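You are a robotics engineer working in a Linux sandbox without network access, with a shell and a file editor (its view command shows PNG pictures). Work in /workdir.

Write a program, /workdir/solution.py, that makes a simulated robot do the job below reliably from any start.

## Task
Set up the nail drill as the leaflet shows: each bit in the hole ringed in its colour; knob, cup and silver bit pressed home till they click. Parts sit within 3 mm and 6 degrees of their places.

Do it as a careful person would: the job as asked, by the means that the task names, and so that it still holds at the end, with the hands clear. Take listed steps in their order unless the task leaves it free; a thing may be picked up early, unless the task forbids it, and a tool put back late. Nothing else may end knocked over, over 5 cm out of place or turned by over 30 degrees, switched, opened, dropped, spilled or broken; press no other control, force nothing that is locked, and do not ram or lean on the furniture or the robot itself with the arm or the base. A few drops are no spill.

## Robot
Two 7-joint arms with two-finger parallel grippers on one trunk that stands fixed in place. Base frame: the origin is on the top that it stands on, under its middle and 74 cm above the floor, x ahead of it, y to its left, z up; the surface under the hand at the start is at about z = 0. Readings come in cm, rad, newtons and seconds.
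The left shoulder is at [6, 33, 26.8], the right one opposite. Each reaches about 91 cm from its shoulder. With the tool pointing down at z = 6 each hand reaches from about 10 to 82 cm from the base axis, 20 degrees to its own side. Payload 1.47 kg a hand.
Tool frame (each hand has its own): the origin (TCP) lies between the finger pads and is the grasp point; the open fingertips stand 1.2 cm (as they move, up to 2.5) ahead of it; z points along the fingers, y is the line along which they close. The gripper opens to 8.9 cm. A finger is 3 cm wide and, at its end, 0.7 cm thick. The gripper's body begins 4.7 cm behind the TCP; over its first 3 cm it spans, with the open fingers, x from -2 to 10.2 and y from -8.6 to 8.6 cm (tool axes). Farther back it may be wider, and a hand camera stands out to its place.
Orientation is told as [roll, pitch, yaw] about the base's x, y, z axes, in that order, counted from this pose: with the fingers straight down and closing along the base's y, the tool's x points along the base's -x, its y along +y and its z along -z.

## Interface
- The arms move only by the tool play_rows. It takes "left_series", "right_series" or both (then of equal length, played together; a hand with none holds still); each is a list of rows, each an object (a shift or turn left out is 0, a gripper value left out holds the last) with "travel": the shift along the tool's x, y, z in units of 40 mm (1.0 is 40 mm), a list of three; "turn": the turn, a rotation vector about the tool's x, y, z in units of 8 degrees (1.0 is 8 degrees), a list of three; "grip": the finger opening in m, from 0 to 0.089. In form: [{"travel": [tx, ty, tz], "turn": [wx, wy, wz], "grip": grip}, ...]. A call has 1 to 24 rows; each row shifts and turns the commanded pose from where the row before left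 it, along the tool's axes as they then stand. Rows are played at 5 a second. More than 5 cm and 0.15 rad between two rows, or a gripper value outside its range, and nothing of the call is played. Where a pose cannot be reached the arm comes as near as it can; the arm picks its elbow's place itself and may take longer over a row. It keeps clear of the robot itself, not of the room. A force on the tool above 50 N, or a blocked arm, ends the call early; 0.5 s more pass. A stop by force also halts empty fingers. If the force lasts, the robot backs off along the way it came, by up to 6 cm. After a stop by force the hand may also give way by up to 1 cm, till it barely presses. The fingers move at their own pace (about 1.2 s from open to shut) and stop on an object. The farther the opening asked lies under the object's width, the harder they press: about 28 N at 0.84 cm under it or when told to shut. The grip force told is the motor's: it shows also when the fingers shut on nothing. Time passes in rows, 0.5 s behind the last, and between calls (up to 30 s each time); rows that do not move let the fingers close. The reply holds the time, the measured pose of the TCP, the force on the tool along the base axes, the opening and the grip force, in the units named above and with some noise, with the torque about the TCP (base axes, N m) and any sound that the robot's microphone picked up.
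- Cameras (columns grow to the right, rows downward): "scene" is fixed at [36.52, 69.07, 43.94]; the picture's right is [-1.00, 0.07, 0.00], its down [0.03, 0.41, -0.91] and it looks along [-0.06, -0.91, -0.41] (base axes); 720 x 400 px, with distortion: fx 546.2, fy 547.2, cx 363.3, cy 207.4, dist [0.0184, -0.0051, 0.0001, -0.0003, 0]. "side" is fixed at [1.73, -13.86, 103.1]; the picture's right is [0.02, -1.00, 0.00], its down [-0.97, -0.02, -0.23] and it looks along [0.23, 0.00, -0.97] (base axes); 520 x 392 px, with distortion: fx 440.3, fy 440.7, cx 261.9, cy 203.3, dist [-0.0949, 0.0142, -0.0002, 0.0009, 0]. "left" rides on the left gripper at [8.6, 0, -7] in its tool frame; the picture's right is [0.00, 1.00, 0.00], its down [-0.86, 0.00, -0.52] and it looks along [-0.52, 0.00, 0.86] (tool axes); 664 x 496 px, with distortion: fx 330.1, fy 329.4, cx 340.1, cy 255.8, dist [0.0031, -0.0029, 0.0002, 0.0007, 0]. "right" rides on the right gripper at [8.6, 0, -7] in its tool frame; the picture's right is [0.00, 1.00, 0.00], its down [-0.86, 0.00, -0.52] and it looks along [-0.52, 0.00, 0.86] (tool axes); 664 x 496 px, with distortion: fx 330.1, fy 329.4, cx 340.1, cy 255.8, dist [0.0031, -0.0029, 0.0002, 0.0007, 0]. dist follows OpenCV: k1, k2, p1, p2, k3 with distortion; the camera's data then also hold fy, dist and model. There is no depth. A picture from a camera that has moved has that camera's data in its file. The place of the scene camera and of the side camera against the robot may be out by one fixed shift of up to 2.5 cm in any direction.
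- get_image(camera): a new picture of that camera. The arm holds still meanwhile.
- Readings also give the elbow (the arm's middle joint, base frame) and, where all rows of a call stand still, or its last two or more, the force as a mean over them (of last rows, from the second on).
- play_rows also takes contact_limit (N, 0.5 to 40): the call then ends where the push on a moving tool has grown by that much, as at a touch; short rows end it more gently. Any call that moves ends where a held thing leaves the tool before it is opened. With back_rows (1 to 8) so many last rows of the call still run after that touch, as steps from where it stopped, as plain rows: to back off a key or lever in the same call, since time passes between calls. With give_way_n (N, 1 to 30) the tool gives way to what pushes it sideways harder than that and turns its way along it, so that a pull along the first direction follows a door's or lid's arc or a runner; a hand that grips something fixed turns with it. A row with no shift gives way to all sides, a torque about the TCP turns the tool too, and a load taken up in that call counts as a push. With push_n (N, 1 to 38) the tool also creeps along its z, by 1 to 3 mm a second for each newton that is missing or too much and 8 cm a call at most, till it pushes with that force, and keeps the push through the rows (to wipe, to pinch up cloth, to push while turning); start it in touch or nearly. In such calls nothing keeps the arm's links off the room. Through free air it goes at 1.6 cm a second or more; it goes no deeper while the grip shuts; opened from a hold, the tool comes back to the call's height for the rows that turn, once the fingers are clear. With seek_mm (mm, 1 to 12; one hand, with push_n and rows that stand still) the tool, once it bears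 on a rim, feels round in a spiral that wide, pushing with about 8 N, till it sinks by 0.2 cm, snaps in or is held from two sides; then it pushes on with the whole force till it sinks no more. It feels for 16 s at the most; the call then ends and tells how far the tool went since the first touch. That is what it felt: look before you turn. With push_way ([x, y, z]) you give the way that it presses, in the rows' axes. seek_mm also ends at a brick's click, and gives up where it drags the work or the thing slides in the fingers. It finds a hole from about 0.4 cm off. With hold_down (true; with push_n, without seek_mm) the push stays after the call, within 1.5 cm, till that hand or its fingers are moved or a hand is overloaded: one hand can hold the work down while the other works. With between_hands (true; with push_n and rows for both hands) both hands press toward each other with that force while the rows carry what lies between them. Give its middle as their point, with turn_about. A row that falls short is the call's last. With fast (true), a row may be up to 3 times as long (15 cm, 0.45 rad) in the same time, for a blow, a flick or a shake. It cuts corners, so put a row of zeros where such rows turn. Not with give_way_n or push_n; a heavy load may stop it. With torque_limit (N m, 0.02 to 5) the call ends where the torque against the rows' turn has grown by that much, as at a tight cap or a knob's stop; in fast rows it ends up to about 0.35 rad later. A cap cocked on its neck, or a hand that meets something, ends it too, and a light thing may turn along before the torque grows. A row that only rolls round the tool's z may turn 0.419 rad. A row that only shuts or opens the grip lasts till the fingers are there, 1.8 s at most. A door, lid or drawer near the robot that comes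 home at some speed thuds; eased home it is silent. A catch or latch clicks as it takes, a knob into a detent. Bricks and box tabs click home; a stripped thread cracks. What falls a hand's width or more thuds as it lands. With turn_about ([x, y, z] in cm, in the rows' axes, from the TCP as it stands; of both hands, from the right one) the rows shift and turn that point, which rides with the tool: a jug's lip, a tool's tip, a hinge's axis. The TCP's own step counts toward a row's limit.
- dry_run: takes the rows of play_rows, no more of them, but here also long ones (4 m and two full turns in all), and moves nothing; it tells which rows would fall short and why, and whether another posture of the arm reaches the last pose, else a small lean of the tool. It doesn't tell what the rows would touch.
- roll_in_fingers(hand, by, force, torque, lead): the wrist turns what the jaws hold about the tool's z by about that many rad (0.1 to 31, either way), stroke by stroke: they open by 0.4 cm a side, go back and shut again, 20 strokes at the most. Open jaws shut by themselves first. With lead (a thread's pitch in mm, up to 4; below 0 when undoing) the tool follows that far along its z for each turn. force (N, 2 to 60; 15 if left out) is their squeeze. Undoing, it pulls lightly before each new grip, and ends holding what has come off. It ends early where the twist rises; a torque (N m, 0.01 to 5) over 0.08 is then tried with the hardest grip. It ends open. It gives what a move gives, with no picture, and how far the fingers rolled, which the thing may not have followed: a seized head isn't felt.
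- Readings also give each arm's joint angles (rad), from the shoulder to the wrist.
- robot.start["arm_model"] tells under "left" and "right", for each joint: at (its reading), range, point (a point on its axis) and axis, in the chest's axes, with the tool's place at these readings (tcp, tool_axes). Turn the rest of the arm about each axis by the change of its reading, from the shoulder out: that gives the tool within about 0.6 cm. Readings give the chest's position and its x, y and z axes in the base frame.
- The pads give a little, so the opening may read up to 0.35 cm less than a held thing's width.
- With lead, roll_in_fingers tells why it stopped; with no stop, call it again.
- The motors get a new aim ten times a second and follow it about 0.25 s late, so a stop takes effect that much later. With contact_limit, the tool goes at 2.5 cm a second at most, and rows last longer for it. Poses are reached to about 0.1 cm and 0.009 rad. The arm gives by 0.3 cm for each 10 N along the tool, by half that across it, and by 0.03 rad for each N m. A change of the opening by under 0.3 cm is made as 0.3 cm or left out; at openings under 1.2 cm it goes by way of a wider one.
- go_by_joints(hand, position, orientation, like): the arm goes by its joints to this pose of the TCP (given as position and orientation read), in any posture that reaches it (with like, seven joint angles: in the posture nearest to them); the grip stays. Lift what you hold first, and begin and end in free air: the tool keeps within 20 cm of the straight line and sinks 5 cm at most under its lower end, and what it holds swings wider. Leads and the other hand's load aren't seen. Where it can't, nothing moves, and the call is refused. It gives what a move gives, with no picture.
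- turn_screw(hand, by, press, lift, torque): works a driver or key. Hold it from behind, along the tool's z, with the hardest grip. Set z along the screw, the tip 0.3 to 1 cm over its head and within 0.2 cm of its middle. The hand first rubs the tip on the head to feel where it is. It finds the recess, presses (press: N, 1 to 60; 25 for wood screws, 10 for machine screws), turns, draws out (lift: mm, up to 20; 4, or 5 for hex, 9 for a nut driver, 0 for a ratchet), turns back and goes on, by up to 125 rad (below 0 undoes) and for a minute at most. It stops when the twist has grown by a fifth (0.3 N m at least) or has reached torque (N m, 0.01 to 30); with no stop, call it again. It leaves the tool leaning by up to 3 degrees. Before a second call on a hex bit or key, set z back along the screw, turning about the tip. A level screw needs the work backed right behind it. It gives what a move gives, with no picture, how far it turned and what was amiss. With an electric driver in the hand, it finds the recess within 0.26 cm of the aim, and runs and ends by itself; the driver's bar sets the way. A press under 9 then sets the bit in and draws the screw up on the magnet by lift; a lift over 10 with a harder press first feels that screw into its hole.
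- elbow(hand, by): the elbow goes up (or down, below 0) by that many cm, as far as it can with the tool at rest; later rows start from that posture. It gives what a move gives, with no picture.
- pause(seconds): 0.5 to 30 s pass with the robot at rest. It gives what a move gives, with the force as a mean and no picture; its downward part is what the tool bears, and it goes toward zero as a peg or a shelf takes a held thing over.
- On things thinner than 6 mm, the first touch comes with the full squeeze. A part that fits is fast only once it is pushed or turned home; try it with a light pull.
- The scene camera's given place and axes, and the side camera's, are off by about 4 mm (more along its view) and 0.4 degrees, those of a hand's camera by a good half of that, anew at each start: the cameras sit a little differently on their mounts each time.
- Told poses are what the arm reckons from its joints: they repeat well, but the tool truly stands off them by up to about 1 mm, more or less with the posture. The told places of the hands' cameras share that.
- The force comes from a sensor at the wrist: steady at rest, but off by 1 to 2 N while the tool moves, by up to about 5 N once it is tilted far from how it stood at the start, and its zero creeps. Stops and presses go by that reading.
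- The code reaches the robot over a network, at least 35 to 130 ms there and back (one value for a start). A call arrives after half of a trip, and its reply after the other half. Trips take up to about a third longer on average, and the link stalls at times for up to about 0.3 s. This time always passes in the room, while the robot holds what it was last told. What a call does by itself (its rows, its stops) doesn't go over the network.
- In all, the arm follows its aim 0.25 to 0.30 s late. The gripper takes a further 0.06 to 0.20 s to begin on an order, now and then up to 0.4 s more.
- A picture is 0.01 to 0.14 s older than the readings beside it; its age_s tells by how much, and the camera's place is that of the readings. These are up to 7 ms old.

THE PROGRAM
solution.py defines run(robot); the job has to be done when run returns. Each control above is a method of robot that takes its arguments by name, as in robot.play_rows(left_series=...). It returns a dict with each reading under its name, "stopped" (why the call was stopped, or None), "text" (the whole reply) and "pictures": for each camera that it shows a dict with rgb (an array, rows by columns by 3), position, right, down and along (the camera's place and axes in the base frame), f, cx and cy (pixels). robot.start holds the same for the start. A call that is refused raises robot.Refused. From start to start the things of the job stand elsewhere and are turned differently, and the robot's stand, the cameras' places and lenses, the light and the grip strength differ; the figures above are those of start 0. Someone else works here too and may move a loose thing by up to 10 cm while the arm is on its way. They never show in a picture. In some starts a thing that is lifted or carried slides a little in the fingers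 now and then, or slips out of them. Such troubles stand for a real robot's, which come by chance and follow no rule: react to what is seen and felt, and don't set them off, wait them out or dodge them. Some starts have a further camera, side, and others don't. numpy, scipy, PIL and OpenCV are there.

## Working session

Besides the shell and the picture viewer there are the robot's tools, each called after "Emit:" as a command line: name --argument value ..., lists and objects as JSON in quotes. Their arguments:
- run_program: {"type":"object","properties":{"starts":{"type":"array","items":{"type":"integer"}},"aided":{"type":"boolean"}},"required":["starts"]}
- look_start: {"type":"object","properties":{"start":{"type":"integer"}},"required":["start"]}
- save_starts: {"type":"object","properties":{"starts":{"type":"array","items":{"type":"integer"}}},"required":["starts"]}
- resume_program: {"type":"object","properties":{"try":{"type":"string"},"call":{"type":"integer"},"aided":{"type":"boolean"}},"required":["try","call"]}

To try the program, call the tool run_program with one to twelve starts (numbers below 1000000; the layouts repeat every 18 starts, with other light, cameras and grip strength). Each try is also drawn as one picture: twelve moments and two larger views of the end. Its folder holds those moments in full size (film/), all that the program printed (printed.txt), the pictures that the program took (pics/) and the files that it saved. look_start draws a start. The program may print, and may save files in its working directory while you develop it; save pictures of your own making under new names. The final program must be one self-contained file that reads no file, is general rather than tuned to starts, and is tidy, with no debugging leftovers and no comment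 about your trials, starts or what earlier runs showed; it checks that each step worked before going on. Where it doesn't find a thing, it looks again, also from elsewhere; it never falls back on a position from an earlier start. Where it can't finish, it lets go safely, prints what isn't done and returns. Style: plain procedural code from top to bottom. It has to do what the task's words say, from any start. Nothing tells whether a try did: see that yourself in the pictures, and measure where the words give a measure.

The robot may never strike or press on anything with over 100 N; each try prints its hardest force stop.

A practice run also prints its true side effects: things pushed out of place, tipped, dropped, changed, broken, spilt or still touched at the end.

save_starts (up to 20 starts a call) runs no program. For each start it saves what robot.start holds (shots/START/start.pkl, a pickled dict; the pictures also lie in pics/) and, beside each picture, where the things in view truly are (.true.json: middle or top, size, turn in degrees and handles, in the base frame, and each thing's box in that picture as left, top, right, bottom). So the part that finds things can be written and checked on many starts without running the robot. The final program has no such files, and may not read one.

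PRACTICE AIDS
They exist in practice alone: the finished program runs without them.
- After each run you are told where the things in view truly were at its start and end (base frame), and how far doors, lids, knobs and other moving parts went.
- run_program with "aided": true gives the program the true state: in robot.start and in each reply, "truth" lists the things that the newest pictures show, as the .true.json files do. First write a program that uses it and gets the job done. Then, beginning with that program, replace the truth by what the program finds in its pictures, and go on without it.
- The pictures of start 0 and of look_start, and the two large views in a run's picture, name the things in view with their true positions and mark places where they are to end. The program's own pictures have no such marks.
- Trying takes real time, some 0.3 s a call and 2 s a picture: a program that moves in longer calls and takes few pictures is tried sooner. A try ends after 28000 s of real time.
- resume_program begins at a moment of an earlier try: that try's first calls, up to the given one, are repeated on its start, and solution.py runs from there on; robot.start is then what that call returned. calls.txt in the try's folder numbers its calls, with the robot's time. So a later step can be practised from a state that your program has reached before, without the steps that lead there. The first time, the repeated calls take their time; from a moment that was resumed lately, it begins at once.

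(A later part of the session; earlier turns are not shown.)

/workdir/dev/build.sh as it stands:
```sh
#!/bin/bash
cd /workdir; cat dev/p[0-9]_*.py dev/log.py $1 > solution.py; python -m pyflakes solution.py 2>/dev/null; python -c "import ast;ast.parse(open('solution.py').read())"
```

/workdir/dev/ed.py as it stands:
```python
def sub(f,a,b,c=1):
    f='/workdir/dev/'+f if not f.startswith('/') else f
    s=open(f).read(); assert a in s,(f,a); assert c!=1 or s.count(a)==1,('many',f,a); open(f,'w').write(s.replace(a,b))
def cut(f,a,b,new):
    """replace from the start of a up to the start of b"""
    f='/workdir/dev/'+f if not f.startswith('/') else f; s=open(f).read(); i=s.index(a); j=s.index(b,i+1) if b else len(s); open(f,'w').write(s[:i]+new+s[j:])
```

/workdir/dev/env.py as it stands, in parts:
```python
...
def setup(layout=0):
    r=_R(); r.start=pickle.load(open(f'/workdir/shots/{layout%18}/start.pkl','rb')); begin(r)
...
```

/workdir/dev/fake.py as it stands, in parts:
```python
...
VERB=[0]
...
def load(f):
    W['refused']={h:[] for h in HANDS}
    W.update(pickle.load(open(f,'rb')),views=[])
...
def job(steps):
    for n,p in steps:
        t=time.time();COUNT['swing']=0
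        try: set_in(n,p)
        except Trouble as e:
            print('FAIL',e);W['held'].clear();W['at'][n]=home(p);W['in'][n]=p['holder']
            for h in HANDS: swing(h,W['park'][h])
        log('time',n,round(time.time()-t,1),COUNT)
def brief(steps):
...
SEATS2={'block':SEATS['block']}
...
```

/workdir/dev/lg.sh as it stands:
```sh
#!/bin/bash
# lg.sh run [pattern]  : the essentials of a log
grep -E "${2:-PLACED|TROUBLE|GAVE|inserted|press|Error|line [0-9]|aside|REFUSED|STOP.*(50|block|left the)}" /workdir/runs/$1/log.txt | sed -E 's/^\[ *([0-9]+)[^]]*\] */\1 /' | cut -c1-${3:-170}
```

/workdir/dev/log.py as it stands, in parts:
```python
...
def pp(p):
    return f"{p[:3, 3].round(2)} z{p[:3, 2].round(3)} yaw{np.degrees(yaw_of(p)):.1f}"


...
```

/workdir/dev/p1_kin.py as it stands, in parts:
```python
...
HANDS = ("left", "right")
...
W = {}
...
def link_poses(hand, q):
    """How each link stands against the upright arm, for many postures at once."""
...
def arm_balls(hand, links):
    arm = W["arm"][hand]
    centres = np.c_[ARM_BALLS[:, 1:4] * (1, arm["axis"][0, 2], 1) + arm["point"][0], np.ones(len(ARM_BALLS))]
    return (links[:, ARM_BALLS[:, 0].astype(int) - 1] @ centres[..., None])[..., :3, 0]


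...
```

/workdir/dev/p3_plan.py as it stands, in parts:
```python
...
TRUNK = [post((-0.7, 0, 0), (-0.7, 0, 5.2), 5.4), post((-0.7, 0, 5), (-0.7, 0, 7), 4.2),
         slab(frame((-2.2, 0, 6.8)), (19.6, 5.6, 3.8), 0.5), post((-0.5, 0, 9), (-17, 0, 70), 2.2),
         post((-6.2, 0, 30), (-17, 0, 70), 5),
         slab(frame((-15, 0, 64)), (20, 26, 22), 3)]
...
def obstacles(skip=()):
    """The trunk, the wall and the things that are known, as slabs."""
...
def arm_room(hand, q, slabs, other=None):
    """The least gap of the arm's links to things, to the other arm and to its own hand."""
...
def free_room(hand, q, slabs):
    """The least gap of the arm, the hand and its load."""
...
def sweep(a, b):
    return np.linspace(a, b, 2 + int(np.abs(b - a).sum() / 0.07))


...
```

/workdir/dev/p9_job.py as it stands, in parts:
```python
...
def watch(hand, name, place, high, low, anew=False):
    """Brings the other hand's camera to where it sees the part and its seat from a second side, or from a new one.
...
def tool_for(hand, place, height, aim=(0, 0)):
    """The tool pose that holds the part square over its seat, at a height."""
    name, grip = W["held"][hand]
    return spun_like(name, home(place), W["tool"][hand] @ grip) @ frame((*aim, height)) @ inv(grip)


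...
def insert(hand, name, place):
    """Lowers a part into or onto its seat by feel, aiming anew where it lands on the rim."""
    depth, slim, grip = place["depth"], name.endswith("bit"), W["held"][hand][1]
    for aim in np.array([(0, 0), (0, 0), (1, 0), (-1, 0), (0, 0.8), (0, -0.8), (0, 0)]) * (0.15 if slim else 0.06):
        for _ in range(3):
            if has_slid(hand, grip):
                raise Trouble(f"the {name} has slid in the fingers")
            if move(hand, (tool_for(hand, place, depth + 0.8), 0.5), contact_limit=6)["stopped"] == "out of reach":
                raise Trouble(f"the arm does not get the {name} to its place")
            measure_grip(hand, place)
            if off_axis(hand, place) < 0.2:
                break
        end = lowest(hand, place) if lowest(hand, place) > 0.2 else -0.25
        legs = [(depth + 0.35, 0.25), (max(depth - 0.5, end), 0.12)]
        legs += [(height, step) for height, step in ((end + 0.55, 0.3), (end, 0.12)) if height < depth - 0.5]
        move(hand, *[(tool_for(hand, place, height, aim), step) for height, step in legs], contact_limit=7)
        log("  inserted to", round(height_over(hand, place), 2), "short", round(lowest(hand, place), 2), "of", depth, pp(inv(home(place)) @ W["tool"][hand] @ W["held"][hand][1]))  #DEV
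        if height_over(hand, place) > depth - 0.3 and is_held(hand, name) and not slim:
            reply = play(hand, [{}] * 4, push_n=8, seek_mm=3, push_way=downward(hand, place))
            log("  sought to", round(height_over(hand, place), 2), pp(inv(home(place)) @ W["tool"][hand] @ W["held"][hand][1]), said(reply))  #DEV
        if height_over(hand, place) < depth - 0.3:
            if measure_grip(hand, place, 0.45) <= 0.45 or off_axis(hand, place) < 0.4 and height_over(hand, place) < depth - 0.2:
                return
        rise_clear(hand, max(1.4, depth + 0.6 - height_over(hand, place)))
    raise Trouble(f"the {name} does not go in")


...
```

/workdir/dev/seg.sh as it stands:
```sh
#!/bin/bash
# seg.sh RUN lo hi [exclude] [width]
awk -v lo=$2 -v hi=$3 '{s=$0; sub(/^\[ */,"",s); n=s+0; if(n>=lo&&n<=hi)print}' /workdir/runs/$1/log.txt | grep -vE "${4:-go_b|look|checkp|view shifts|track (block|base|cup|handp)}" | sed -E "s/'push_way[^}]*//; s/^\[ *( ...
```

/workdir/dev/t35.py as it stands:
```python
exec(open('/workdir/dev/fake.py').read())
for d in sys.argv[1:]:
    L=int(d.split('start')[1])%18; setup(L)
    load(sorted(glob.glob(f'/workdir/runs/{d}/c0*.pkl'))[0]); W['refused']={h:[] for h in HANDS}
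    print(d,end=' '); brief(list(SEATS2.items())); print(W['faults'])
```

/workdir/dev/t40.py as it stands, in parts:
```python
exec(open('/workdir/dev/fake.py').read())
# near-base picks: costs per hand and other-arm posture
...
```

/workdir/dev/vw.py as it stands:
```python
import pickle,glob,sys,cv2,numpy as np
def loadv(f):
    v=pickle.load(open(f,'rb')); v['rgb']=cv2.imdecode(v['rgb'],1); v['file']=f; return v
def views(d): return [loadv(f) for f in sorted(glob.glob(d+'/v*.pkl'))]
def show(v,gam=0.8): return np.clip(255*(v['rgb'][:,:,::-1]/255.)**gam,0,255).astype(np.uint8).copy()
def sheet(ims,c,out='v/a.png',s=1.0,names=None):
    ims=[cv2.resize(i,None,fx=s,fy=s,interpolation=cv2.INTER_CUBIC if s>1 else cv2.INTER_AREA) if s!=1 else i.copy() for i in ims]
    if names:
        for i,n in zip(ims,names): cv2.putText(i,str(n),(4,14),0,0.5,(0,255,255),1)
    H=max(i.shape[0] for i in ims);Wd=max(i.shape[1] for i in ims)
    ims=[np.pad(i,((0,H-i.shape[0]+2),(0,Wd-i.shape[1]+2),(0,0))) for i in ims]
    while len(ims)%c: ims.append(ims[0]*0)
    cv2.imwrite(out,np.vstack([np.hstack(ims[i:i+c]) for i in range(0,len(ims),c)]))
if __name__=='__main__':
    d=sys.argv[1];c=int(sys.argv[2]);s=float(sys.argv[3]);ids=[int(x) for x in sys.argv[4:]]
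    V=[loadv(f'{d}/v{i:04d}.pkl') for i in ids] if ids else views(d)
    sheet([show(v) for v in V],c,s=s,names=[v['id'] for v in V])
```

```bash
cd /workdir && cat dev/t30.py dev/env.py dev/rv.py dev/ks.py dev/fake.py
```

```text
# dataset of held-part picture pairs: aligned views and truth
exec(open('/workdir/dev/env.py').read())
seats=dict(SEATS,**{c + " bit": seat("block", HOLES[i], BLOCK_TOP, 1.5) for i, c in enumerate("green yellow pink blue white red".split())})
def pairs(r):
    d='/workdir/runs/'+r
    ids=[int(f[-8:-4]) for f in sorted(glob.glob(d+'/v*.pkl'))]
    for i in ids:
        if i+1 not in ids: continue
        a,b=loadv(f'{d}/v{i:04d}.pkl'),loadv(f'{d}/v{i+1:04d}.pkl')
        if a['held'] and a['hand']!=b['hand']: yield i,prepare(a),prepare(b)
def stage(a,b):
    global look
    hand=list(a['held'])[0]
    W['mount']=a['mount']; W['at']=dict(a['at']); W['in']={}; V={v['hand']:v for v in (a,b)}
    for h in HANDS: W['tool'][h]=V[h]['tool']; W['width'][h]=V[h]['width']; W['q'][h]=V[h]['q'][h]
    look=lambda h:V[h]
    return hand,a['held'][hand][0]
def truth_err(a,name,p):
    m=middle_of(name,p)
    T=[x for x in a['truth'] or [] if TN[x['name']]==kind(name)]
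    if not T: return None
    x=min(T,key=lambda x:np.linalg.norm(np.subtract(x['centre'],m)))
    return a['tool'][:3,:3].T@(m-x['centre']),np.degrees(np.arccos(min(1,p[2,2])))-x['tilt']
def keep(*a): pass
if __name__=='__main__':
  for r in sys.argv[1:]:
    last=None;cnt=0
    for i,a,b in pairs(r):
        hand,name=stage(a,b)
        if name!=last: grip=a['held'][hand][1]; cnt=0; print(); print(r[-1],i,name[:8],end=' ')
        last=name; cnt+=1
        if cnt>3: continue
        pose=W['tool'][hand]@grip; angular=name in('block','hood')
        try: views=look_at_seat(hand,name,seats[name],pose)
        except Trouble as e: print('T',end=' '); continue
        axes, slack = pose @ frame(Z * GRIPS[kind(name)][0]), (0.1, 0.06, 0.1, 0.02, 0.035, 0.015 * angular)
        p,s=track(views,name,pose,axes,slack,(0.2,0.1,0.2,0.04,0.07,0.03*angular),occluders(),5)
        p2,s2=track(views,name,pose,axes,slack,(0.7, 0.15, 0.8, 0.15, 0.45, 0.03 * angular),occluders(),25)
        e=truth_err(a,name,p); e2=truth_err(a,name,p2)
        print(f"| {s:.2f}",*([f"{np.linalg.norm(e[0]):.2f} {e[1]:.0f}"] if e else []),*([f"W{s2:.2f} {np.linalg.norm(e2[0]):.2f} {e2[1]:.0f}"] if e and np.abs(p-p2).max()>0.15 else []),end=' ')
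        grip=inv(W['tool'][hand])@p
import sys,os,pickle,glob,time,json
sys.path.insert(0,'/workdir/dev')
for _f in sorted(glob.glob('/workdir/dev/p[0-9]_*.py')): exec(compile(open(_f).read(),_f,'exec'))
from vw import *
np.set_printoptions(precision=3,suppress=True,linewidth=180)
class _R: pass
def setup(layout=0):
    r=_R(); r.start=pickle.load(open(f'/workdir/shots/{layout%18}/start.pkl','rb')); begin(r)
setup(0)
def oldview(f,hand,width=8.87):
    p=pickle.load(open(f,'rb')); cam=told_camera(p)
    return prepare(dict(hand=hand,rgb=p['rgb'],tool=cam@inv(W['told mount'][hand]),camera=cam,focal=np.array([p['f'],p['fy']]),centre=np.array([p['cx'],p['cy']]),dist=p['dist'],width=width,id=os.path.basename(f)[:-4]))
_prep=prepare
def prepare(v):
    if 'other hand' not in v:
        o=other_hand(v['hand']);v['other hand']=hand_slabs(tool_poses(o,v['q'][o])[0],8.9) if 'q' in v else []
    return _prep(v)
def log(*a): pass
def lv(d,i): return prepare(loadv(f'{d}/v{i:04d}.pkl'))
def overlay(v,items,centre=None,h=None,size=440,others=(),gam=0.7,found=False):
    """items: list of (name, pose)"""
    P=[(n,p,contours(v,n,p,others)) for n,p in items]
    if centre is None:
        n,p=items[0]; u=project(v,apply(p,model(n)['skin'])); centre=(u.min(0)+u.max(0))/2
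        if h is None: h=max(14,(u.max(0)-u.min(0)).max()*0.62)
    s=size/(2*h)
    M=np.array([[s,0,size/2-s*centre[0]],[0,s,size/2-s*centre[1]]])
    im=cv2.warpAffine(show(v,gam),M,(size,size),flags=cv2.INTER_CUBIC)
    for n,p,(loc,st) in P:
        if not len(loc): continue
        a=project(v,apply(p,loc-st*0.22))@M[:,:2].T+M[:,2]; b=project(v,apply(p,loc+st*0.22))@M[:,:2].T+M[:,2]
        for x,y in zip(a,b): cv2.line(im,tuple(int(t*16) for t in x),tuple(int(t*16) for t in y),(0,255,0),1,cv2.LINE_AA,4)
    return im
def pp(p): return f"{p[:3,3].round(2)} z{p[:3,2].round(3)} yaw{np.degrees(yaw_of(p)):.1f}"
TN={'nail drill base':'base','bit block':'block','green bullet bit':'green bit','yellow barrel bit':'yellow bit','blue ball bit':'blue bit','red drum bit':'red bit','wire brush':'brush','orange sanding sleeve':'orange sleeve','purple sanding sleeve':'purple sleeve','clear hood':'hood','drill handpiece':'handpiece','speed knob':'knob','charging cup':'cup','bit strip':'rack','pink cone bit':'pink bit','white flame bit':'white bit','handpiece rest':'rest','silver carbide bit':'silver bit','nail drill leaflet':'leaflet'}
def true_pose(x):
    n=TN[x['name']]; R=rot(Z*np.radians(x['yaw']))@rot(X*np.radians(x['tilt'] if x['tilt']>10 else 0))
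    if n=='leaflet': return n,frame(x['centre'],R)@frame((0,-x['size'][1]/2,-x['size'][2]/2))
    p=frame(x['centre'],R)@frame((0,0,-x['size'][2]/2))
    if x['tilt']==0 and x['foot_top_z'][0]==0: p[2,3]=0
    return n,p
def truth_of(V):
    T={}
    for v in V:
        for x in v.get('truth') or []:
            if x['name'] not in TN: print('unknown',x);continue
            n,p=true_pose(x)
            if 'sleeve' in n:
                k=[m for m in T if m.startswith(n) and np.linalg.norm(T[m][:3,3]-p[:3,3])<1]
                n=k[0] if k else n+' '+str(1+sum(m.startswith(n) for m in T))
            T.setdefault(n,p)
    return T
# rv.py RUN:call:name[:halfsize_cm] ...  crops of saved views with the believed pose, with scores
exec(open('/workdir/dev/env.py').read())
ims=[]
for a in sys.argv[1:]:
    d,c,n,*h=a.split(':'); setup(int(d.split('start')[1])); v=lv('/workdir/runs/'+d,int(c)); W['at']=dict(v['at']); W['walls']=[wall(X,200)]
    p=W['at'].get(n)
    if p is None:
        hand=[k for k,x in v['held'].items() if x[0]==n][0]; p=tool_poses(hand,v['q'][hand])[0]@v['held'][hand][1]
        if hand==v['hand']: p=v['tool']@v['held'][hand][1]
    skip=(n,)+BENEATH.get(n,()); s,q=weigh([v],n,p,skip); sr,qr=weigh([v],n,reversed_pose(n,p),skip)
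    print(a,'score',round(s,2),'rev',round(sr,2),'judge',np.round(judge([v],n,q,skip),2).ravel(),'borne',round(fit([v],n,q,ON_TOP,others=occluders(skip))[1],2),'d',(q-p)[:3,3].round(2))
    m=middle_of(n,p); ims.append(overlay(v,[(n,q)],centre=project(v,m),h=scale_at(v,m)*(float(h[0]) if h else model(n)['reach']*1.7),size=400,others=occluders(skip)))
sheet(ims,4)
import sys,glob,cv2,numpy as np
sys.path.insert(0,'/workdir/dev')
from vw import sheet
d=sys.argv[1]; lo=int(sys.argv[2]) if len(sys.argv)>2 else 0; hi=int(sys.argv[3]) if len(sys.argv)>3 else 9999
c=int(sys.argv[4]) if len(sys.argv)>4 else 2; s=float(sys.argv[5]) if len(sys.argv)>5 else 0.8
fs=[f for f in sorted(glob.glob(f'/workdir/runs/{d}/k*.jpg')) if lo<=int(f[-8:-4])<=hi]
sheet([cv2.imread(f) for f in fs],c,out='/workdir/v/a.png',s=s); print(len(fs))
exec(open('/workdir/dev/env.py').read())
VERB=[0]
def log(*a):
    if VERB[0]: print(*a)
def keep(*a): pass
def checkpoint(): pass
COUNT=dict(swing=0)
def swing(hand,goal):
    W['q'][hand]=goal; W['tool'][hand]=tool_poses(hand,goal)[0]; COUNT['swing']+=1; return True
def move(hand,*legs,width=None,**o):
    for goal,_ in legs:
        if o.get('contact_limit') in (7,4) and hand in W['held']:
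            n,g=W['held'][hand]; floor=0 if o['contact_limit']==4 else home(SEATS2[n])[2,3]
            goal=shifted(goal,Z*max(0,floor-lowest_point(n,goal@g)))
        q,ok=solve(hand,goal[None],W['q'][hand][None],12)
        if not ok[0]: print('   !! move not reached',hand)
        W['q'][hand]=q[0]; W['tool'][hand]=goal.copy()
    if width is not None: W['width'][hand]=width
    return dict(stopped=None,text='click')
def set_width(hand,w):
    W['width'][hand]=w if w>0 else GRIPS[kind(W['wanted'])][2]
    return dict(stopped=None,text='')
def resumed(r): return None
def play(hand,rows,**o):
    W['clicks']+='push_n' in o
    return dict(stopped=None,text='click')
def look(hand): return None
def review(view,wanted): W['wanted']=wanted
def measure_grip(hand,place,least=0): return 1
def look_at_seat(*a): return []
def track(views,name,pose,*a): return pose,1
def load(f):
    W['refused']={h:[] for h in HANDS}
    W.update(pickle.load(open(f,'rb')),views=[])
_route=route
def route(hand,goal):
    t=time.time();w=_route(hand,goal)
    if w is None and VERB[0]:
        sl=obstacles(W["held"].get(hand, ())[:1]);e=np.array([W['q'][hand],goal])
        print('   noroute',hand,e.round(2).tolist(),'room',free_room(hand,e,sl),'arm',arm_room(hand,e,sl),pp(W['tool'][hand]),'->',pp(tool_poses(hand,goal)[0]),round(time.time()-t,1))
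        pickle.dump(({k:v for k,v in W.items() if k not in('robot','models','views')},hand,goal),open('/tmp/noroute.pkl','wb'))
        if VERB[0]>1: sys.exit()
    return w
def job(steps):
    for n,p in steps:
        t=time.time();COUNT['swing']=0
        try: set_in(n,p)
        except Trouble as e:
            print('FAIL',e);W['held'].clear();W['at'][n]=home(p);W['in'][n]=p['holder']
            for h in HANDS: swing(h,W['park'][h])
        log('time',n,round(time.time()-t,1),COUNT)
def brief(steps):
    global log,print
    out=[];_p=print
    def log(*a):
        k=a[0].strip()
        if k=='plan': out.append(f"{a[1][:4]}:{a[2][0]}{a[3]}")
        if k=='aside': out.append(f"ASIDE{a[2]}")
        if k=='stand_at': out.append('x')
        if k=='watch cost': out.append(f"w{a[1]}/{a[3]}")
        if k=='TROUBLE' and 'anew' not in str(a[1]): out.append(f"[{a[1]}]")
        if k=='time': out.append(f"({a[2]:.0f}s) |")
    print=lambda *a: out.append('FAIL') if a[0]=='FAIL' else None
    try: job(steps)
    except Exception as e: out.append(repr(e))
    print=_p;print(' '.join(out))

SEATS2={'block':SEATS['block']}
SEATS2.update({c+" bit":seat("block",HOLES[RINGS.index(c)],BLOCK_TOP,1.5) for c in "red blue green yellow pink white".split()},**SEATS)
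def said(r): return []
```

```bash
cd /workdir && dev/seg.sh 020_start10 618 642 "look|checkp|view shifts|track" 230 | head -60; grep -n REFUSED runs/020_start10/log.txt | cut -c1-330
```

```text
619 part vs seat 0.41 [ 0.04 -0.02  0.12] z[-0.01  0.    1.  ] yaw-44.1
620 play r 1  [26.59, 5.22, 9.0] F [0.8, -0.3, -1.1] w 1.87 g 0.0   
621 play r 1  [26.56, 5.14, 10.0] F [1.1, -0.3, -0.9] w 1.87 g 0.0   
622 play r 3  [26.53, 5.1, 13.63] F [1.4, -0.9, -1.3] w 1.87 g 0.0   
624 PLACED brush 0.66 [ 0.   -0.01  0.04] z[ 0.   -0.01  1.  ] yaw-44.1
624 plan cup right 3.5 5.2 [-1.24  0.    4.12] z[ 0.77  0.   -0.64] yaw180.0
625 go_b l 0  [22.05, 49.97, 38.07] F [-0.1, -0.6, 0.6] w 1.85 g 0.2  dq0.07 q[-0.7 -0.8 -0.1  2.2 -0.1  1.7 -2.3]  
626 play r 1  [26.53, 5.07, 13.58] F [1.6, -0.7, -1.3] w 5.17 g 0.0   
626 TROUBLE the right arm has no free way
626 plan cup right 3.5 5.2 [-1.24  0.    4.12] z[ 0.77  0.   -0.64] yaw180.0
626 TROUBLE the right arm has no free way
626 plan cup right 3.5 5.2 [-1.24  0.    4.12] z[ 0.77  0.   -0.64] yaw180.0
626 TROUBLE the right arm has no free way
626 hunt ['cup'] [ 18.  -22.    0.5]
627 go_b r 0  [22.75, -19.31, 20.57] F [1.3, -0.1, -0.7] w 5.17 g 0.0  dq0.04 q[ 0.7 -0.7  0.   2.7 -0.   1.4  1.2]  
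628 found cup 0.65 [ 18.77 -21.36   1.8 ] z[-0.91  0.42  0.  ] yaw-115.1
628 plan cup right 3.5 5.2 [-1.24  0.    4.12] z[ 0.77  0.   -0.64] yaw180.0
628 TROUBLE the right arm has no free way
628 plan cup right 3.5 5.2 [-1.24  0.    4.12] z[ 0.77  0.   -0.64] yaw180.0
629 go_b r 0  [12.3, 6.73, 20.77] F [0.9, -0.1, -0.8] w 5.17 g 0.0  dq0.01 q[ 1.1 -0.5  0.3  2.8  1.   0.4  0.8]  
630 go_b r 0  [13.53, -12.69, 16.39] F [1.5, -0.3, -0.5] w 5.17 g 0.0  dq0.05 q[ 1.7 -0.3  0.7  2.9  2.3 -0.9  0.3]  
631 go_b r 0  [15.09, -19.62, 7.47] F [0.9, -0.1, -1.1] w 5.17 g 0.1  dq0.01 q[ 1.3  0.3  0.7  2.8  2.4 -0.9  0.1]  
632 recheck cup 0.89 [ 18.77 -21.36   1.8 ] z[-0.91  0.42  0.  ] yaw-115.1 -> [ 18.62 -21.47   1.81] z[-0.9   0.44  0.  ] yaw-116.0
633 play r 1  [14.9, -19.69, 6.52] F [1.1, -0.3, -0.6] w 5.17 g 0.0   
634 play r 10 {cl: 5} [14.88, -19.68, 3.02] F [0.8, -0.3, -0.6] w 5.17 g 0.1   
634 pick landing [-0.04 -0.01 -0.03]
635 play r 1  [14.88, -19.67, 3.03] F [0.3, 0.0, -0.6] w 3.61 g 28.3   
636 play r 6  [14.86, -19.65, 7.47] F [1.0, -0.3, -1.2] w 3.61 g 28.2   
637 go_b r 0  [30.12, -32.7, 11.23] F [0.5, -0.4, -1.2] w 3.61 g 27.7  dq0.08 q[ 0.8 -0.1  0.3  3.   2.  -0.7  0. ]  
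638 go_b r 0  [32.63, 1.22, 42.27] F [1.7, -0.6, -1.0] w 3.61 g 28.1  dq0.02 q[ 0.9 -0.5  0.4  2.4  1.9 -0.5  0.7]  
638 REFUSED go_by_joints it found no way there; nothing moved [ 0.68 -0.19  0.1   2.24  1.17  0.59  0.58]
639 go_b r 0  [38.79, 10.58, 38.46] F [1.4, -0.4, -0.7] w 3.61 g 27.7  dq0.01 q[ 0.8 -0.3  0.2  2.3  1.4  0.3  0.6]  
640 go_b r 0  [39.68, 10.02, 33.77] F [1.2, -0.3, -1.2] w 3.61 g 27.6  dq0.01 q[ 0.7 -0.2  0.1  2.2  1.2  0.6  0.6]  
641 go_b r 0  [34.05, -13.92, 20.65] F [1.2, 0.2, -1.3] w 3.61 g 27.8  dq0.01 q[ 0.4  0.1 -0.2  2.1  0.5  1.7  0.5]  
642 go_b r 0  [34.07, -13.85, 13.67] F [1.2, -0.5, -1.0] w 3.61 g 27.9  dq0.00 q[ 0.4  0.2 -0.2  2.1  0.5  1.6  0.4]  
434:[ 241  474.7  1577 cpu 126]    REFUSED go_by_joints it found no way there; nothing moved [ 0.37 -0.57 -0.11  2.49  0.6   0.41 -1.66]
774:[ 415  819.4  2197 cpu 178]    REFUSED go_by_joints it found no way there; nothing moved [ 0.8  -0.13  0.    2.39  0.    0.87 -0.38]
775:[ 415  819.4  2198 cpu 178]    REFUSED go_by_joints it found no way there; nothing moved [ 1.06 -0.27 -0.24  2.45  0.61  0.39 -0.3 ]
776:[ 415  819.4  2199 cpu 178]    REFUSED go_by_joints it found no way there; nothing moved [ 1.22 -0.36 -0.38  2.48  0.98  0.11 -0.26]
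1227:[ 638 1223.6  2947 cpu 245]    REFUSED go_by_joints it found no way there; nothing moved [ 0.68 -0.19  0.1   2.24  1.17  0.59  0.58]
```

```bash
cd /workdir && cat > /tmp/e.py <<'EOF'
exec(open('/workdir/dev/ed.py').read())
sub('p9_job.py','''    for aim in np.array([(0, 0), (0, 0), (1, 0), (-1, 0), (0, 0.8), (0, -0.8), (0, 0)]) * (0.15 if slim else 0.06):
        for _ in range(3):
''','''    aims = np.array([(0, 0), (0, 0), (0, 0), (1, 0), (-1, 0), (0, 0.8), (0, -0.8)]) * (0.15 if slim else 0.06)
    for count, aim in enumerate(aims):
        if count == 2:
            watch(hand, name, place, tool_for(hand, place, depth + 0.7), tool_for(hand, place, 0), anew=True)
        for _ in range(3):
''')
EOF
python /tmp/e.py; dev/build.sh; ls runs/020_start{14,15,16}/ | grep -E "^c0|log|print" | head -20; (time OMP_NUM_THREADS=1 python dev/t35.py 020_start5 020_start8 ) > /tmp/o1.txt 2>&1 & (OMP_NUM_THREADS=1 python dev/t35.py 020_start12 019_start1 > /tmp/o2.txt 2>&1); wait; cat /tmp/o1.txt /tmp/o2.txt
```

```text
log.txt
printed.txt
log.txt
printed.txt
c0029.pkl
log.txt
printed.txt
020_start5 bloc:r2.7 w3.5/1.1 (1s) | red :l3.2 w3.4/1.6 (2s) | blue:l6.1 ASIDE3.7 blue:l2.7 w3.8/2.0 (2s) | gree:l0.5 w6.3/4.3 (1s) | yell:l0.5 w6.6/3.2 (1s) | pink:l1.1 w5.3/3.3 (1s) | whit:r0.6 x w6.4/3.3 (3s) | oran:l0.7 w6.3/3.8 (2s) | purp:l1.6 w6.3/3.8 (1s) | oran:r3.4 w5.9/3.4 (2s) | purp:r9.4 [the left arm has no free way] purp:l9.7 w4.9/3.2 (4s) | hood:l0.6 w1.3/1.3 (1s) | knob:r1.0 x w5.6/3.4 (3s) | brus:r0.3 w3.5/3.1 (2s) | cup:r0.4 ASIDE1.3 cup:l1.1 w3.3/1.6 (6s) | hand:r1.1 w0.8/0.6 (3s) | silv:l0.5 w2.6/2.3 (2s) |
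[]
020_start8 bloc:l1.4 w1.2/0.5 (1s) | red :l7.6 w2.0/1.9 (1s) | blue:l5.2 w3.9/2.0 (2s) | gree:r0.2 w6.2/4.3 (3s) | yell:r0.3 w6.7/3.1 (2s) | pink:r0.9 w5.3/3.3 (2s) | whit:r0.4 w6.8/3.3 (2s) | oran:l0.4 w6.0/3.8 (2s) | purp:l7.1 x x w5.7/3.2 (3s) | oran:l0.2 w6.0/3.8 (2s) | purp:r2.9 w5.5/3.4 (2s) | hood:l0.5 w1.6/1.5 (1s) | knob:l0.8 x w5.6/3.6 (3s) | brus:l0.3 w5.1/3.1 (3s) | cup:l0.3 ASIDE2.2 cup:r1.9 w3.4/1.7 (5s) | hand:r1.0 w2.3/0.7 (1s) | silv:r0.3 w3.2/2.3 (2s) |
[]

real	1m13.037s
user	1m6.555s
sys	0m6.240s
020_start12 bloc:r1.2 x x w5.2/0.5 (2s) | red :l2.9 x w4.6/1.6 (3s) | blue:l2.7 w4.5/1.7 (3s) | gree:r0.2 w6.2/4.3 (2s) | yell:r0.3 [the left arm has no free way] yell:r0.3 [the left arm has no free way] yell:r0.3 [the left arm has no free way] TypeError("'NoneType' object is not subscriptable")
[]
Traceback (most recent call last):
  File "/workdir/dev/t35.py", line 4, in <module>
    load(sorted(glob.glob(f'/workdir/runs/{d}/c0*.pkl'))[0]); W['refused']={h:[] for h in HANDS}
         ~~~~~~~~~~~~~~~~~~~~~~~~~~~~~~~~~~~~~~~~~~~~~~~^^^
IndexError: list index out of range
```

```bash
cd /workdir && cat > dev/t48.py <<'EOF'
exec(open('/workdir/dev/fake.py').read())
d=sys.argv[1]; setup(int(d.split('start')[1])%18)
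load(sorted(glob.glob(f'/workdir/runs/{d}/c0*.pkl'))[0]); W['refused']={h:[] for h in HANDS}
VERB[0]=1
for n in ('base','leaflet','rack'): print(n,pp(W['at'][n]))
print(W['park'])
try: job(list(SEATS2.items())[:int(sys.argv[2])])
except Exception as e: print(repr(e))
EOF
OMP_NUM_THREADS=1 python dev/t48.py 020_start12 5 2>&1 | cut -c1-420 | grep -vE "inserted|PLACED|pick landing|pressed"; dev/lg.sh 020_start12 "TROUBLE|END" | head -20
```

```text
base [54.8   0.34  0.18] z[0. 0. 1.] yaw-0.0
leaflet [58.83 25.03  0.25] z[0. 0. 1.] yaw-4.3
rack [24.72  5.01  0.02] z[0. 0. 1.] yaw3.2
{'left': array([-0.791, -0.813,  0.347,  2.08 ,  0.262,  1.836, -2.049]), 'right': array([-0.745, -0.803, -0.045,  2.257, -0.024,  1.688, -2.346])}
plan block right 1.2 6.6 [-0.    0.    3.43] z[ 0.  0. -1.] yaw180.0
   noroute left [[-0.79, -0.81, 0.35, 2.08, 0.26, 1.84, -2.05], [0.37, 0.56, -0.37, 1.24, 0.63, 1.68, 0.93]] room [3.913 5.198] arm [4.913 6.198] [29.97 34.99 42.02] z[ 0.001 -0.003 -1.   ] yaw-90.0 -> [60.07 14.98 25.93] z[-0.298 -0.409 -0.862] yaw53.9 0.5
stand_at the left arm has no free way
   noroute left [[-0.79, -0.81, 0.35, 2.08, 0.26, 1.84, -2.05], [0.48, 0.32, -0.55, 1.72, 0.83, 1.44, -0.03]] room [3.913 3.913] arm [4.913 4.913] [29.97 34.99 42.02] z[ 0.001 -0.003 -1.   ] yaw-90.0 -> [57.54 18.1  24.61] z[-0.128 -0.615 -0.778] yaw10.4 0.5
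stand_at the left arm has no free way
watch cost 5.2 of 0.5
time block 2.8 {'swing': 7}
plan red bit left 2.9 2.8 [-2.01  0.    4.44] z[ 0.559  0.    -0.829] yaw180.0
   noroute right [[-0.74, -0.8, -0.04, 2.26, -0.02, 1.69, -2.35], [1.58, 0.13, -0.21, 2.56, -1.61, 1.2, 2.67]] room [9.556 3.814] arm [10.556  4.814] [ 21.92 -50.    37.92] z[ 0.005  0.007 -1.   ] yaw89.8 -> [33.9   0.84 14.46] z[ 0.96   0.002 -0.281] yaw-0.4 1.5
stand_at the right arm has no free way
watch cost 4.6 of 1.6
time red bit 3.7 {'swing': 6}
plan blue bit left 2.7 2.7 [-2.06  0.    4.39] z[ 0.566  0.    -0.824] yaw180.0
watch cost 4.5 of 1.7
time blue bit 3.7 {'swing': 10}
plan green bit right 0.2 2.6 [-0.    0.    5.21] z[ 0.  0. -1.] yaw180.0
watch cost 6.2 of 4.3
time green bit 2.6 {'swing': 8}
plan yellow bit right 0.3 2.6 [-0.    0.    5.36] z[ 0.  0. -1.] yaw180.0
   noroute left [[0.84, 0.11, 0.8, 2.97, -1.76, 1.5, 2.32], [-0.79, -0.81, 0.35, 2.08, 0.26, 1.84, -2.05]] room [3.15  3.913] arm [4.818 4.913] [26.92  7.82 11.67] z[ 0.958 -0.258 -0.126] yaw-96.9 -> [29.97 34.99 42.02] z[ 0.001 -0.003 -1.   ] yaw-90.0 0.4
TROUBLE the left arm has no free way
the left arm has no free way
plan yellow bit right 0.3 2.6 [-0.    0.    5.36] z[ 0.  0. -1.] yaw180.0
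   noroute left [[0.84, 0.11, 0.8, 2.97, -1.76, 1.5, 2.32], [-0.79, -0.81, 0.35, 2.08, 0.26, 1.84, -2.05]] room [3.15  3.913] arm [4.818 4.913] [26.92  7.82 11.67] z[ 0.958 -0.258 -0.126] yaw-96.9 -> [29.97 34.99 42.02] z[ 0.001 -0.003 -1.   ] yaw-90.0 0.2
TROUBLE the left arm has no free way
the left arm has no free way
plan yellow bit right 0.3 2.6 [-0.    0.    5.36] z[ 0.  0. -1.] yaw180.0
   noroute left [[0.84, 0.11, 0.8, 2.97, -1.76, 1.5, 2.32], [-0.79, -0.81, 0.35, 2.08, 0.26, 1.84, -2.05]] room [3.15  3.913] arm [4.818 4.913] [26.92  7.82 11.67] z[ 0.958 -0.258 -0.126] yaw-96.9 -> [29.97 34.99 42.02] z[ 0.001 -0.003 -1.   ] yaw-90.0 0.3
TROUBLE the left arm has no free way
the left arm has no free way
TypeError("'NoneType' object is not subscriptable")
532 TROUBLE the handpiece has to be taken anew
598 TROUBLE the handpiece does not go in
664 TROUBLE the handpiece does not go in
727 TROUBLE the handpiece does not go in
793 TROUBLE the handpiece does not go in
875 TROUBLE the handpiece is not seen in its place
953 END ['the cup is not pressed home', 'the handpiece is not found', 'the silver bit has nothing to go into'] 4
```

```bash
cd /workdir && cat > dev/t49.py <<'EOF'
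exec(open('/workdir/dev/fake.py').read())
setup(12); w,hand,goal=pickle.load(open('/tmp/noroute.pkl','rb')); W.update(w)
print(W['walls'], W['q'], pp(W['tool']['right']))
start=W['q'][hand]; slabs=obstacles(); dice=W['dice']
spread = start + dice.random((400, 1)) * (goal - start) - 0.3 * np.eye(7)[1]
spread += dice.normal(0, np.linspace(0.2, 1, 400)[:, None], (400, 7))
spread = np.clip(spread, *(W["arm"][hand]["range"] + [[0.15], [-0.15]]))
r=free_room(hand,spread,slabs); print((r>5).sum(),(r>3).sum(),(r>2).sum())
q=sweep(start,goal); print(free_room(hand,q,slabs)[::5].round(1)); print(arm_room(hand,q,slabs)[::5].round(1)); print(arm_room(hand,q,TRUNK)[::5].round(1))
print(arm_room(hand,q,W['walls'])[::5].round(1))
print((arm_balls(hand,link_poses(hand,goal))[0]).round(0)[:,1])
EOF
python dev/t49.py
```

```text
[array([   0.,    1.,    0.,  -66.,   -1.,    0.,   -0.,   -0.,    0.,    0.,    1., -100.,   20.,  200.,  100.,    0.])] {'left': array([ 0.839,  0.106,  0.802,  2.974, -1.759,  1.502,  2.317]), 'right': array([ 0.754,  0.307, -0.   ,  1.887,  0.   ,  0.948, -0.423])} [45.2   3.85 14.79] z[-0. -0. -1.] yaw67.5
12 43 62
[ 3.2  3.6  2.7  1.1  1.1  0.7 -0.4 -0.7  0.2  1.8  2.1  2.8  4.1  3.2  2.1  1.4  1.5  1.9  2.9  4.5  4.7  4.8  5.   5.3  5.7  5.4  5.   4.7  4.5  4.1  3.9]
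[4.8 5.6 3.7 2.1 2.1 1.7 0.6 0.3 1.2 2.8 3.1 3.8 5.1 4.2 3.1 2.4 2.5 2.9 3.9 5.5 6.3 6.9 7.6 8.3 9.1 7.9 6.9 6.1 5.5 5.1 4.9]
[ 4.8  5.6  3.7  2.1  2.1  1.7  0.6  0.3  1.2  2.8  3.1  3.8  5.1  4.2  3.1  2.4  2.5  2.9  3.9  5.5  7.7 10.1 12.4 11.9 11.5 11.  10.7 10.3 10.1  9.9  8.9]
[4.8 5.6 3.7 2.1 2.1 1.7 0.6 0.3 1.2 2.8 3.1 3.8 5.1 4.2 3.1 2.4 2.5 2.9 3.9 5.5 6.3 6.9 7.6 8.3 9.1 7.9 6.9 6.1 5.5 5.1 4.9]
[33. 33. 30. 27. 24. 21. 23. 26. 23. 21. 19. 21. 25. 26. 26. 22. 23. 26. 31. 35. 37. 32. 33. 35. 35. 35.]
```

```bash
cd /workdir && cat > dev/t50.py <<'EOF'
# collects the failed routes of fake runs
exec(open('/workdir/dev/fake.py').read())
import copy
FAILS=[]; N=[0]
_r0=route
def route(hand,goal):
    w=_r0(hand,goal); N[0]+=1
    if w is None: FAILS.append((copy.deepcopy({k:v for k,v in W.items() if k not in('robot','models','views','found')}),hand,goal))
    return w
for d in sys.argv[2:]:
    L=int(d.split('start')[1])%18; setup(L)
    load(sorted(glob.glob(f'/workdir/runs/{d}/c0*.pkl'))[0]); W['refused']={h:[] for h in HANDS}
    print(d,end=' '); brief(list(SEATS2.items())); print(W['faults'],len(FAILS),N[0],flush=True)
pickle.dump(FAILS,open(sys.argv[1],'wb'))
EOF
ls -d runs/*/ | while read d; do c=$(ls $d | grep -E "^c0" | head -1); [ -n "$c" ] && echo -n "$d$c "; done; echo
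(OMP_NUM_THREADS=1 python dev/t50.py /tmp/f1.pkl 020_start12 020_start16 020_start17 020_start13 020_start11 > /tmp/o1.txt 2>&1) & (OMP_NUM_THREADS=1 python dev/t50.py /tmp/f2.pkl 020_start10 020_start9 020_start7 019_start3 019_start4 019_start6 > /tmp/o2.txt 2>&1); wait; cat /tmp/o1.txt /tmp/o2.txt | sed -E 's/ w[0-9.]+\/[0-9.]+//g; s/\([0-9]+s\) //g'
```

```text
runs/010_start0/c0038.pkl runs/011_start0/c0030.pkl runs/013_start0/c0060.pkl runs/014_start0/c0121.pkl runs/015_start0/c0470.pkl runs/016_start0/c0470.pkl runs/017_start0/c0470.pkl runs/018_start0/c0470.pkl runs/019_start2/c0031.pkl runs/019_start3/c0033.pkl runs/019_start4/c0028.pkl runs/019_start5/c0034.pkl runs/019_start6/c0032.pkl runs/020_start10/c0037.pkl runs/020_start11/c0044.pkl runs/020_start12/c0031.pkl runs/020_start13/c0031.pkl runs/020_start16/c0029.pkl runs/020_start17/c0032.pkl runs/020_start5/c0034.pkl runs/020_start7/c0035.pkl runs/020_start8/c0031.pkl runs/020_start9/c0036.pkl 
020_start12 bloc:r1.2 x x | red :l2.9 x | blue:l2.7 | gree:r0.2 | yell:r0.3 [the left arm has no free way] yell:r0.3 [the left arm has no free way] yell:r0.3 [the left arm has no free way] TypeError("'NoneType' object is not subscriptable")
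[] 6 36
020_start16 bloc:l0.8 | red :l3.1 | blue:r3.7 | gree:r0.4 | yell:l1.4 | pink:r1.4 | whit:r0.5 | oran:l1.0 | purp:r5.1 | oran:r2.7 | purp:r8.7 | hood:r0.7 | knob:l0.9 [the left arm has no free way] | brus:r0.6 | cup:r2.6 | hand:r1.3 | silv:r0.5 |
[] 8 140
020_start17 bloc:r1.4 | red :l3.5 | blue:l4.9 | gree:r0.3 | yell:l1.0 | pink:l1.0 | whit:r0.6 | oran:r0.2 | purp:l1.9 | oran:l0.1 | purp:l2.0 | hood:l0.5 | knob:r4.6 | brus:r0.3 | cup:r1.2 | hand:r1.2 | silv:r0.3 |
[] 8 245
020_start13 bloc:r3.1 | red :r2.9 | blue:r3.9 | gree:r0.2 | yell:r0.3 | pink:r1.0 | whit:r0.4 | oran:r3.0 x | purp:r1.7 | oran:r0.4 | purp:r2.4 | hood:l0.7 | knob:r1.9 | brus:l0.5 x | cup:l0.5 ASIDE2.2 cup:r1.7 | hand:r1.5 | silv:r0.1 |
[] 11 358
020_start11 bloc:l0.6 | red :r4.1 | blue:l5.6 | gree:r0.3 | yell:l0.7 | pink:l1.0 | whit:l0.4 | oran:l0.6 | purp:r1.9 | oran:r0.3 | purp:r1.9 | hood:l0.6 | knob:r0.6 | brus:r0.3 | cup:r5.0 [the left arm has no free way] cup:r8.0 | hand:r1.0 | silv:r0.3 |
[] 12 463
020_start10 bloc:r6.6 ASIDE2.9 bloc:l1.5 | red :l6.0 | blue:l6.0 | gree:r0.3 | yell:r0.8 | pink:r0.9 | whit:r0.3 | oran:r1.0 | purp:r1.9 | oran:r0.3 | purp:r2.1 | hood:l0.5 | knob:l0.5 | brus:l0.4 | cup:l4.0 x | hand:r1.0 | silv:r0.3 |
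[] 1 110
020_start9 bloc:r1.1 | red :l3.8 | blue:r7.1 | gree:l0.3 | yell:l0.2 | pink:l1.1 | whit:l0.3 | oran:r0.4 | purp:l5.8 | oran:l0.1 | purp:r3.6 | hood:l0.7 | knob:r4.8 | brus:r0.3 | cup:r3.0 | hand:r1.3 | silv:l0.3 |
[] 2 213
020_start7 bloc:r2.4 | red :r3.4 | blue:l4.8 | gree:l0.4 | yell:r0.4 | pink:r0.9 | whit:r0.3 | oran:l0.5 | purp:l1.9 | oran:l0.2 | purp:l1.7 | hood:l0.5 | knob:l0.4 | brus:r0.5 | cup:r1.1 | hand:r1.2 | silv:r0.3 |
[] 2 316
019_start3 bloc:l3.1 | red :l1.6 ASIDE5.7 red :r3.9 | blue:l3.2 | gree:l0.6 | yell:l0.7 | pink:l1.4 | whit:l1.4 | oran:r0.3 | purp:r1.5 | oran:r0.1 | purp:r1.5 | hood:l1.4 | knob:r0.4 | brus:l2.3 | cup:r1.1 ASIDE0.8 cup:r0.7 | hand:l0.9 | silv:l0.2 |
[] 2 426
019_start4 bloc:r1.3 | red :r4.1 | blue:l3.8 | gree:r0.3 | yell:r0.3 | pink:r0.9 | whit:r0.4 | oran:r1.2 | purp:l2.0 | oran:l0.2 | purp:l1.6 | hood:l0.3 | knob:l0.9 x | brus:l0.3 x | cup:r0.6 ASIDE1.4 cup:r1.3 | hand:r1.2 | silv:r0.3 |
[] 4 535
019_start6 bloc:r1.8 | red :r3.8 | blue:r1.9 ASIDE4.7 blue:l2.8 | gree:l0.2 | yell:l0.2 | pink:l1.0 | whit:l0.3 | oran:r5.2 | purp:l3.1 | oran:r0.7 | purp:l2.2 | hood:l0.3 | knob:l1.0 x | brus:l0.3 | cup:r3.3 | hand:r1.0 | silv:r0.3 |
[] 5 645
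```

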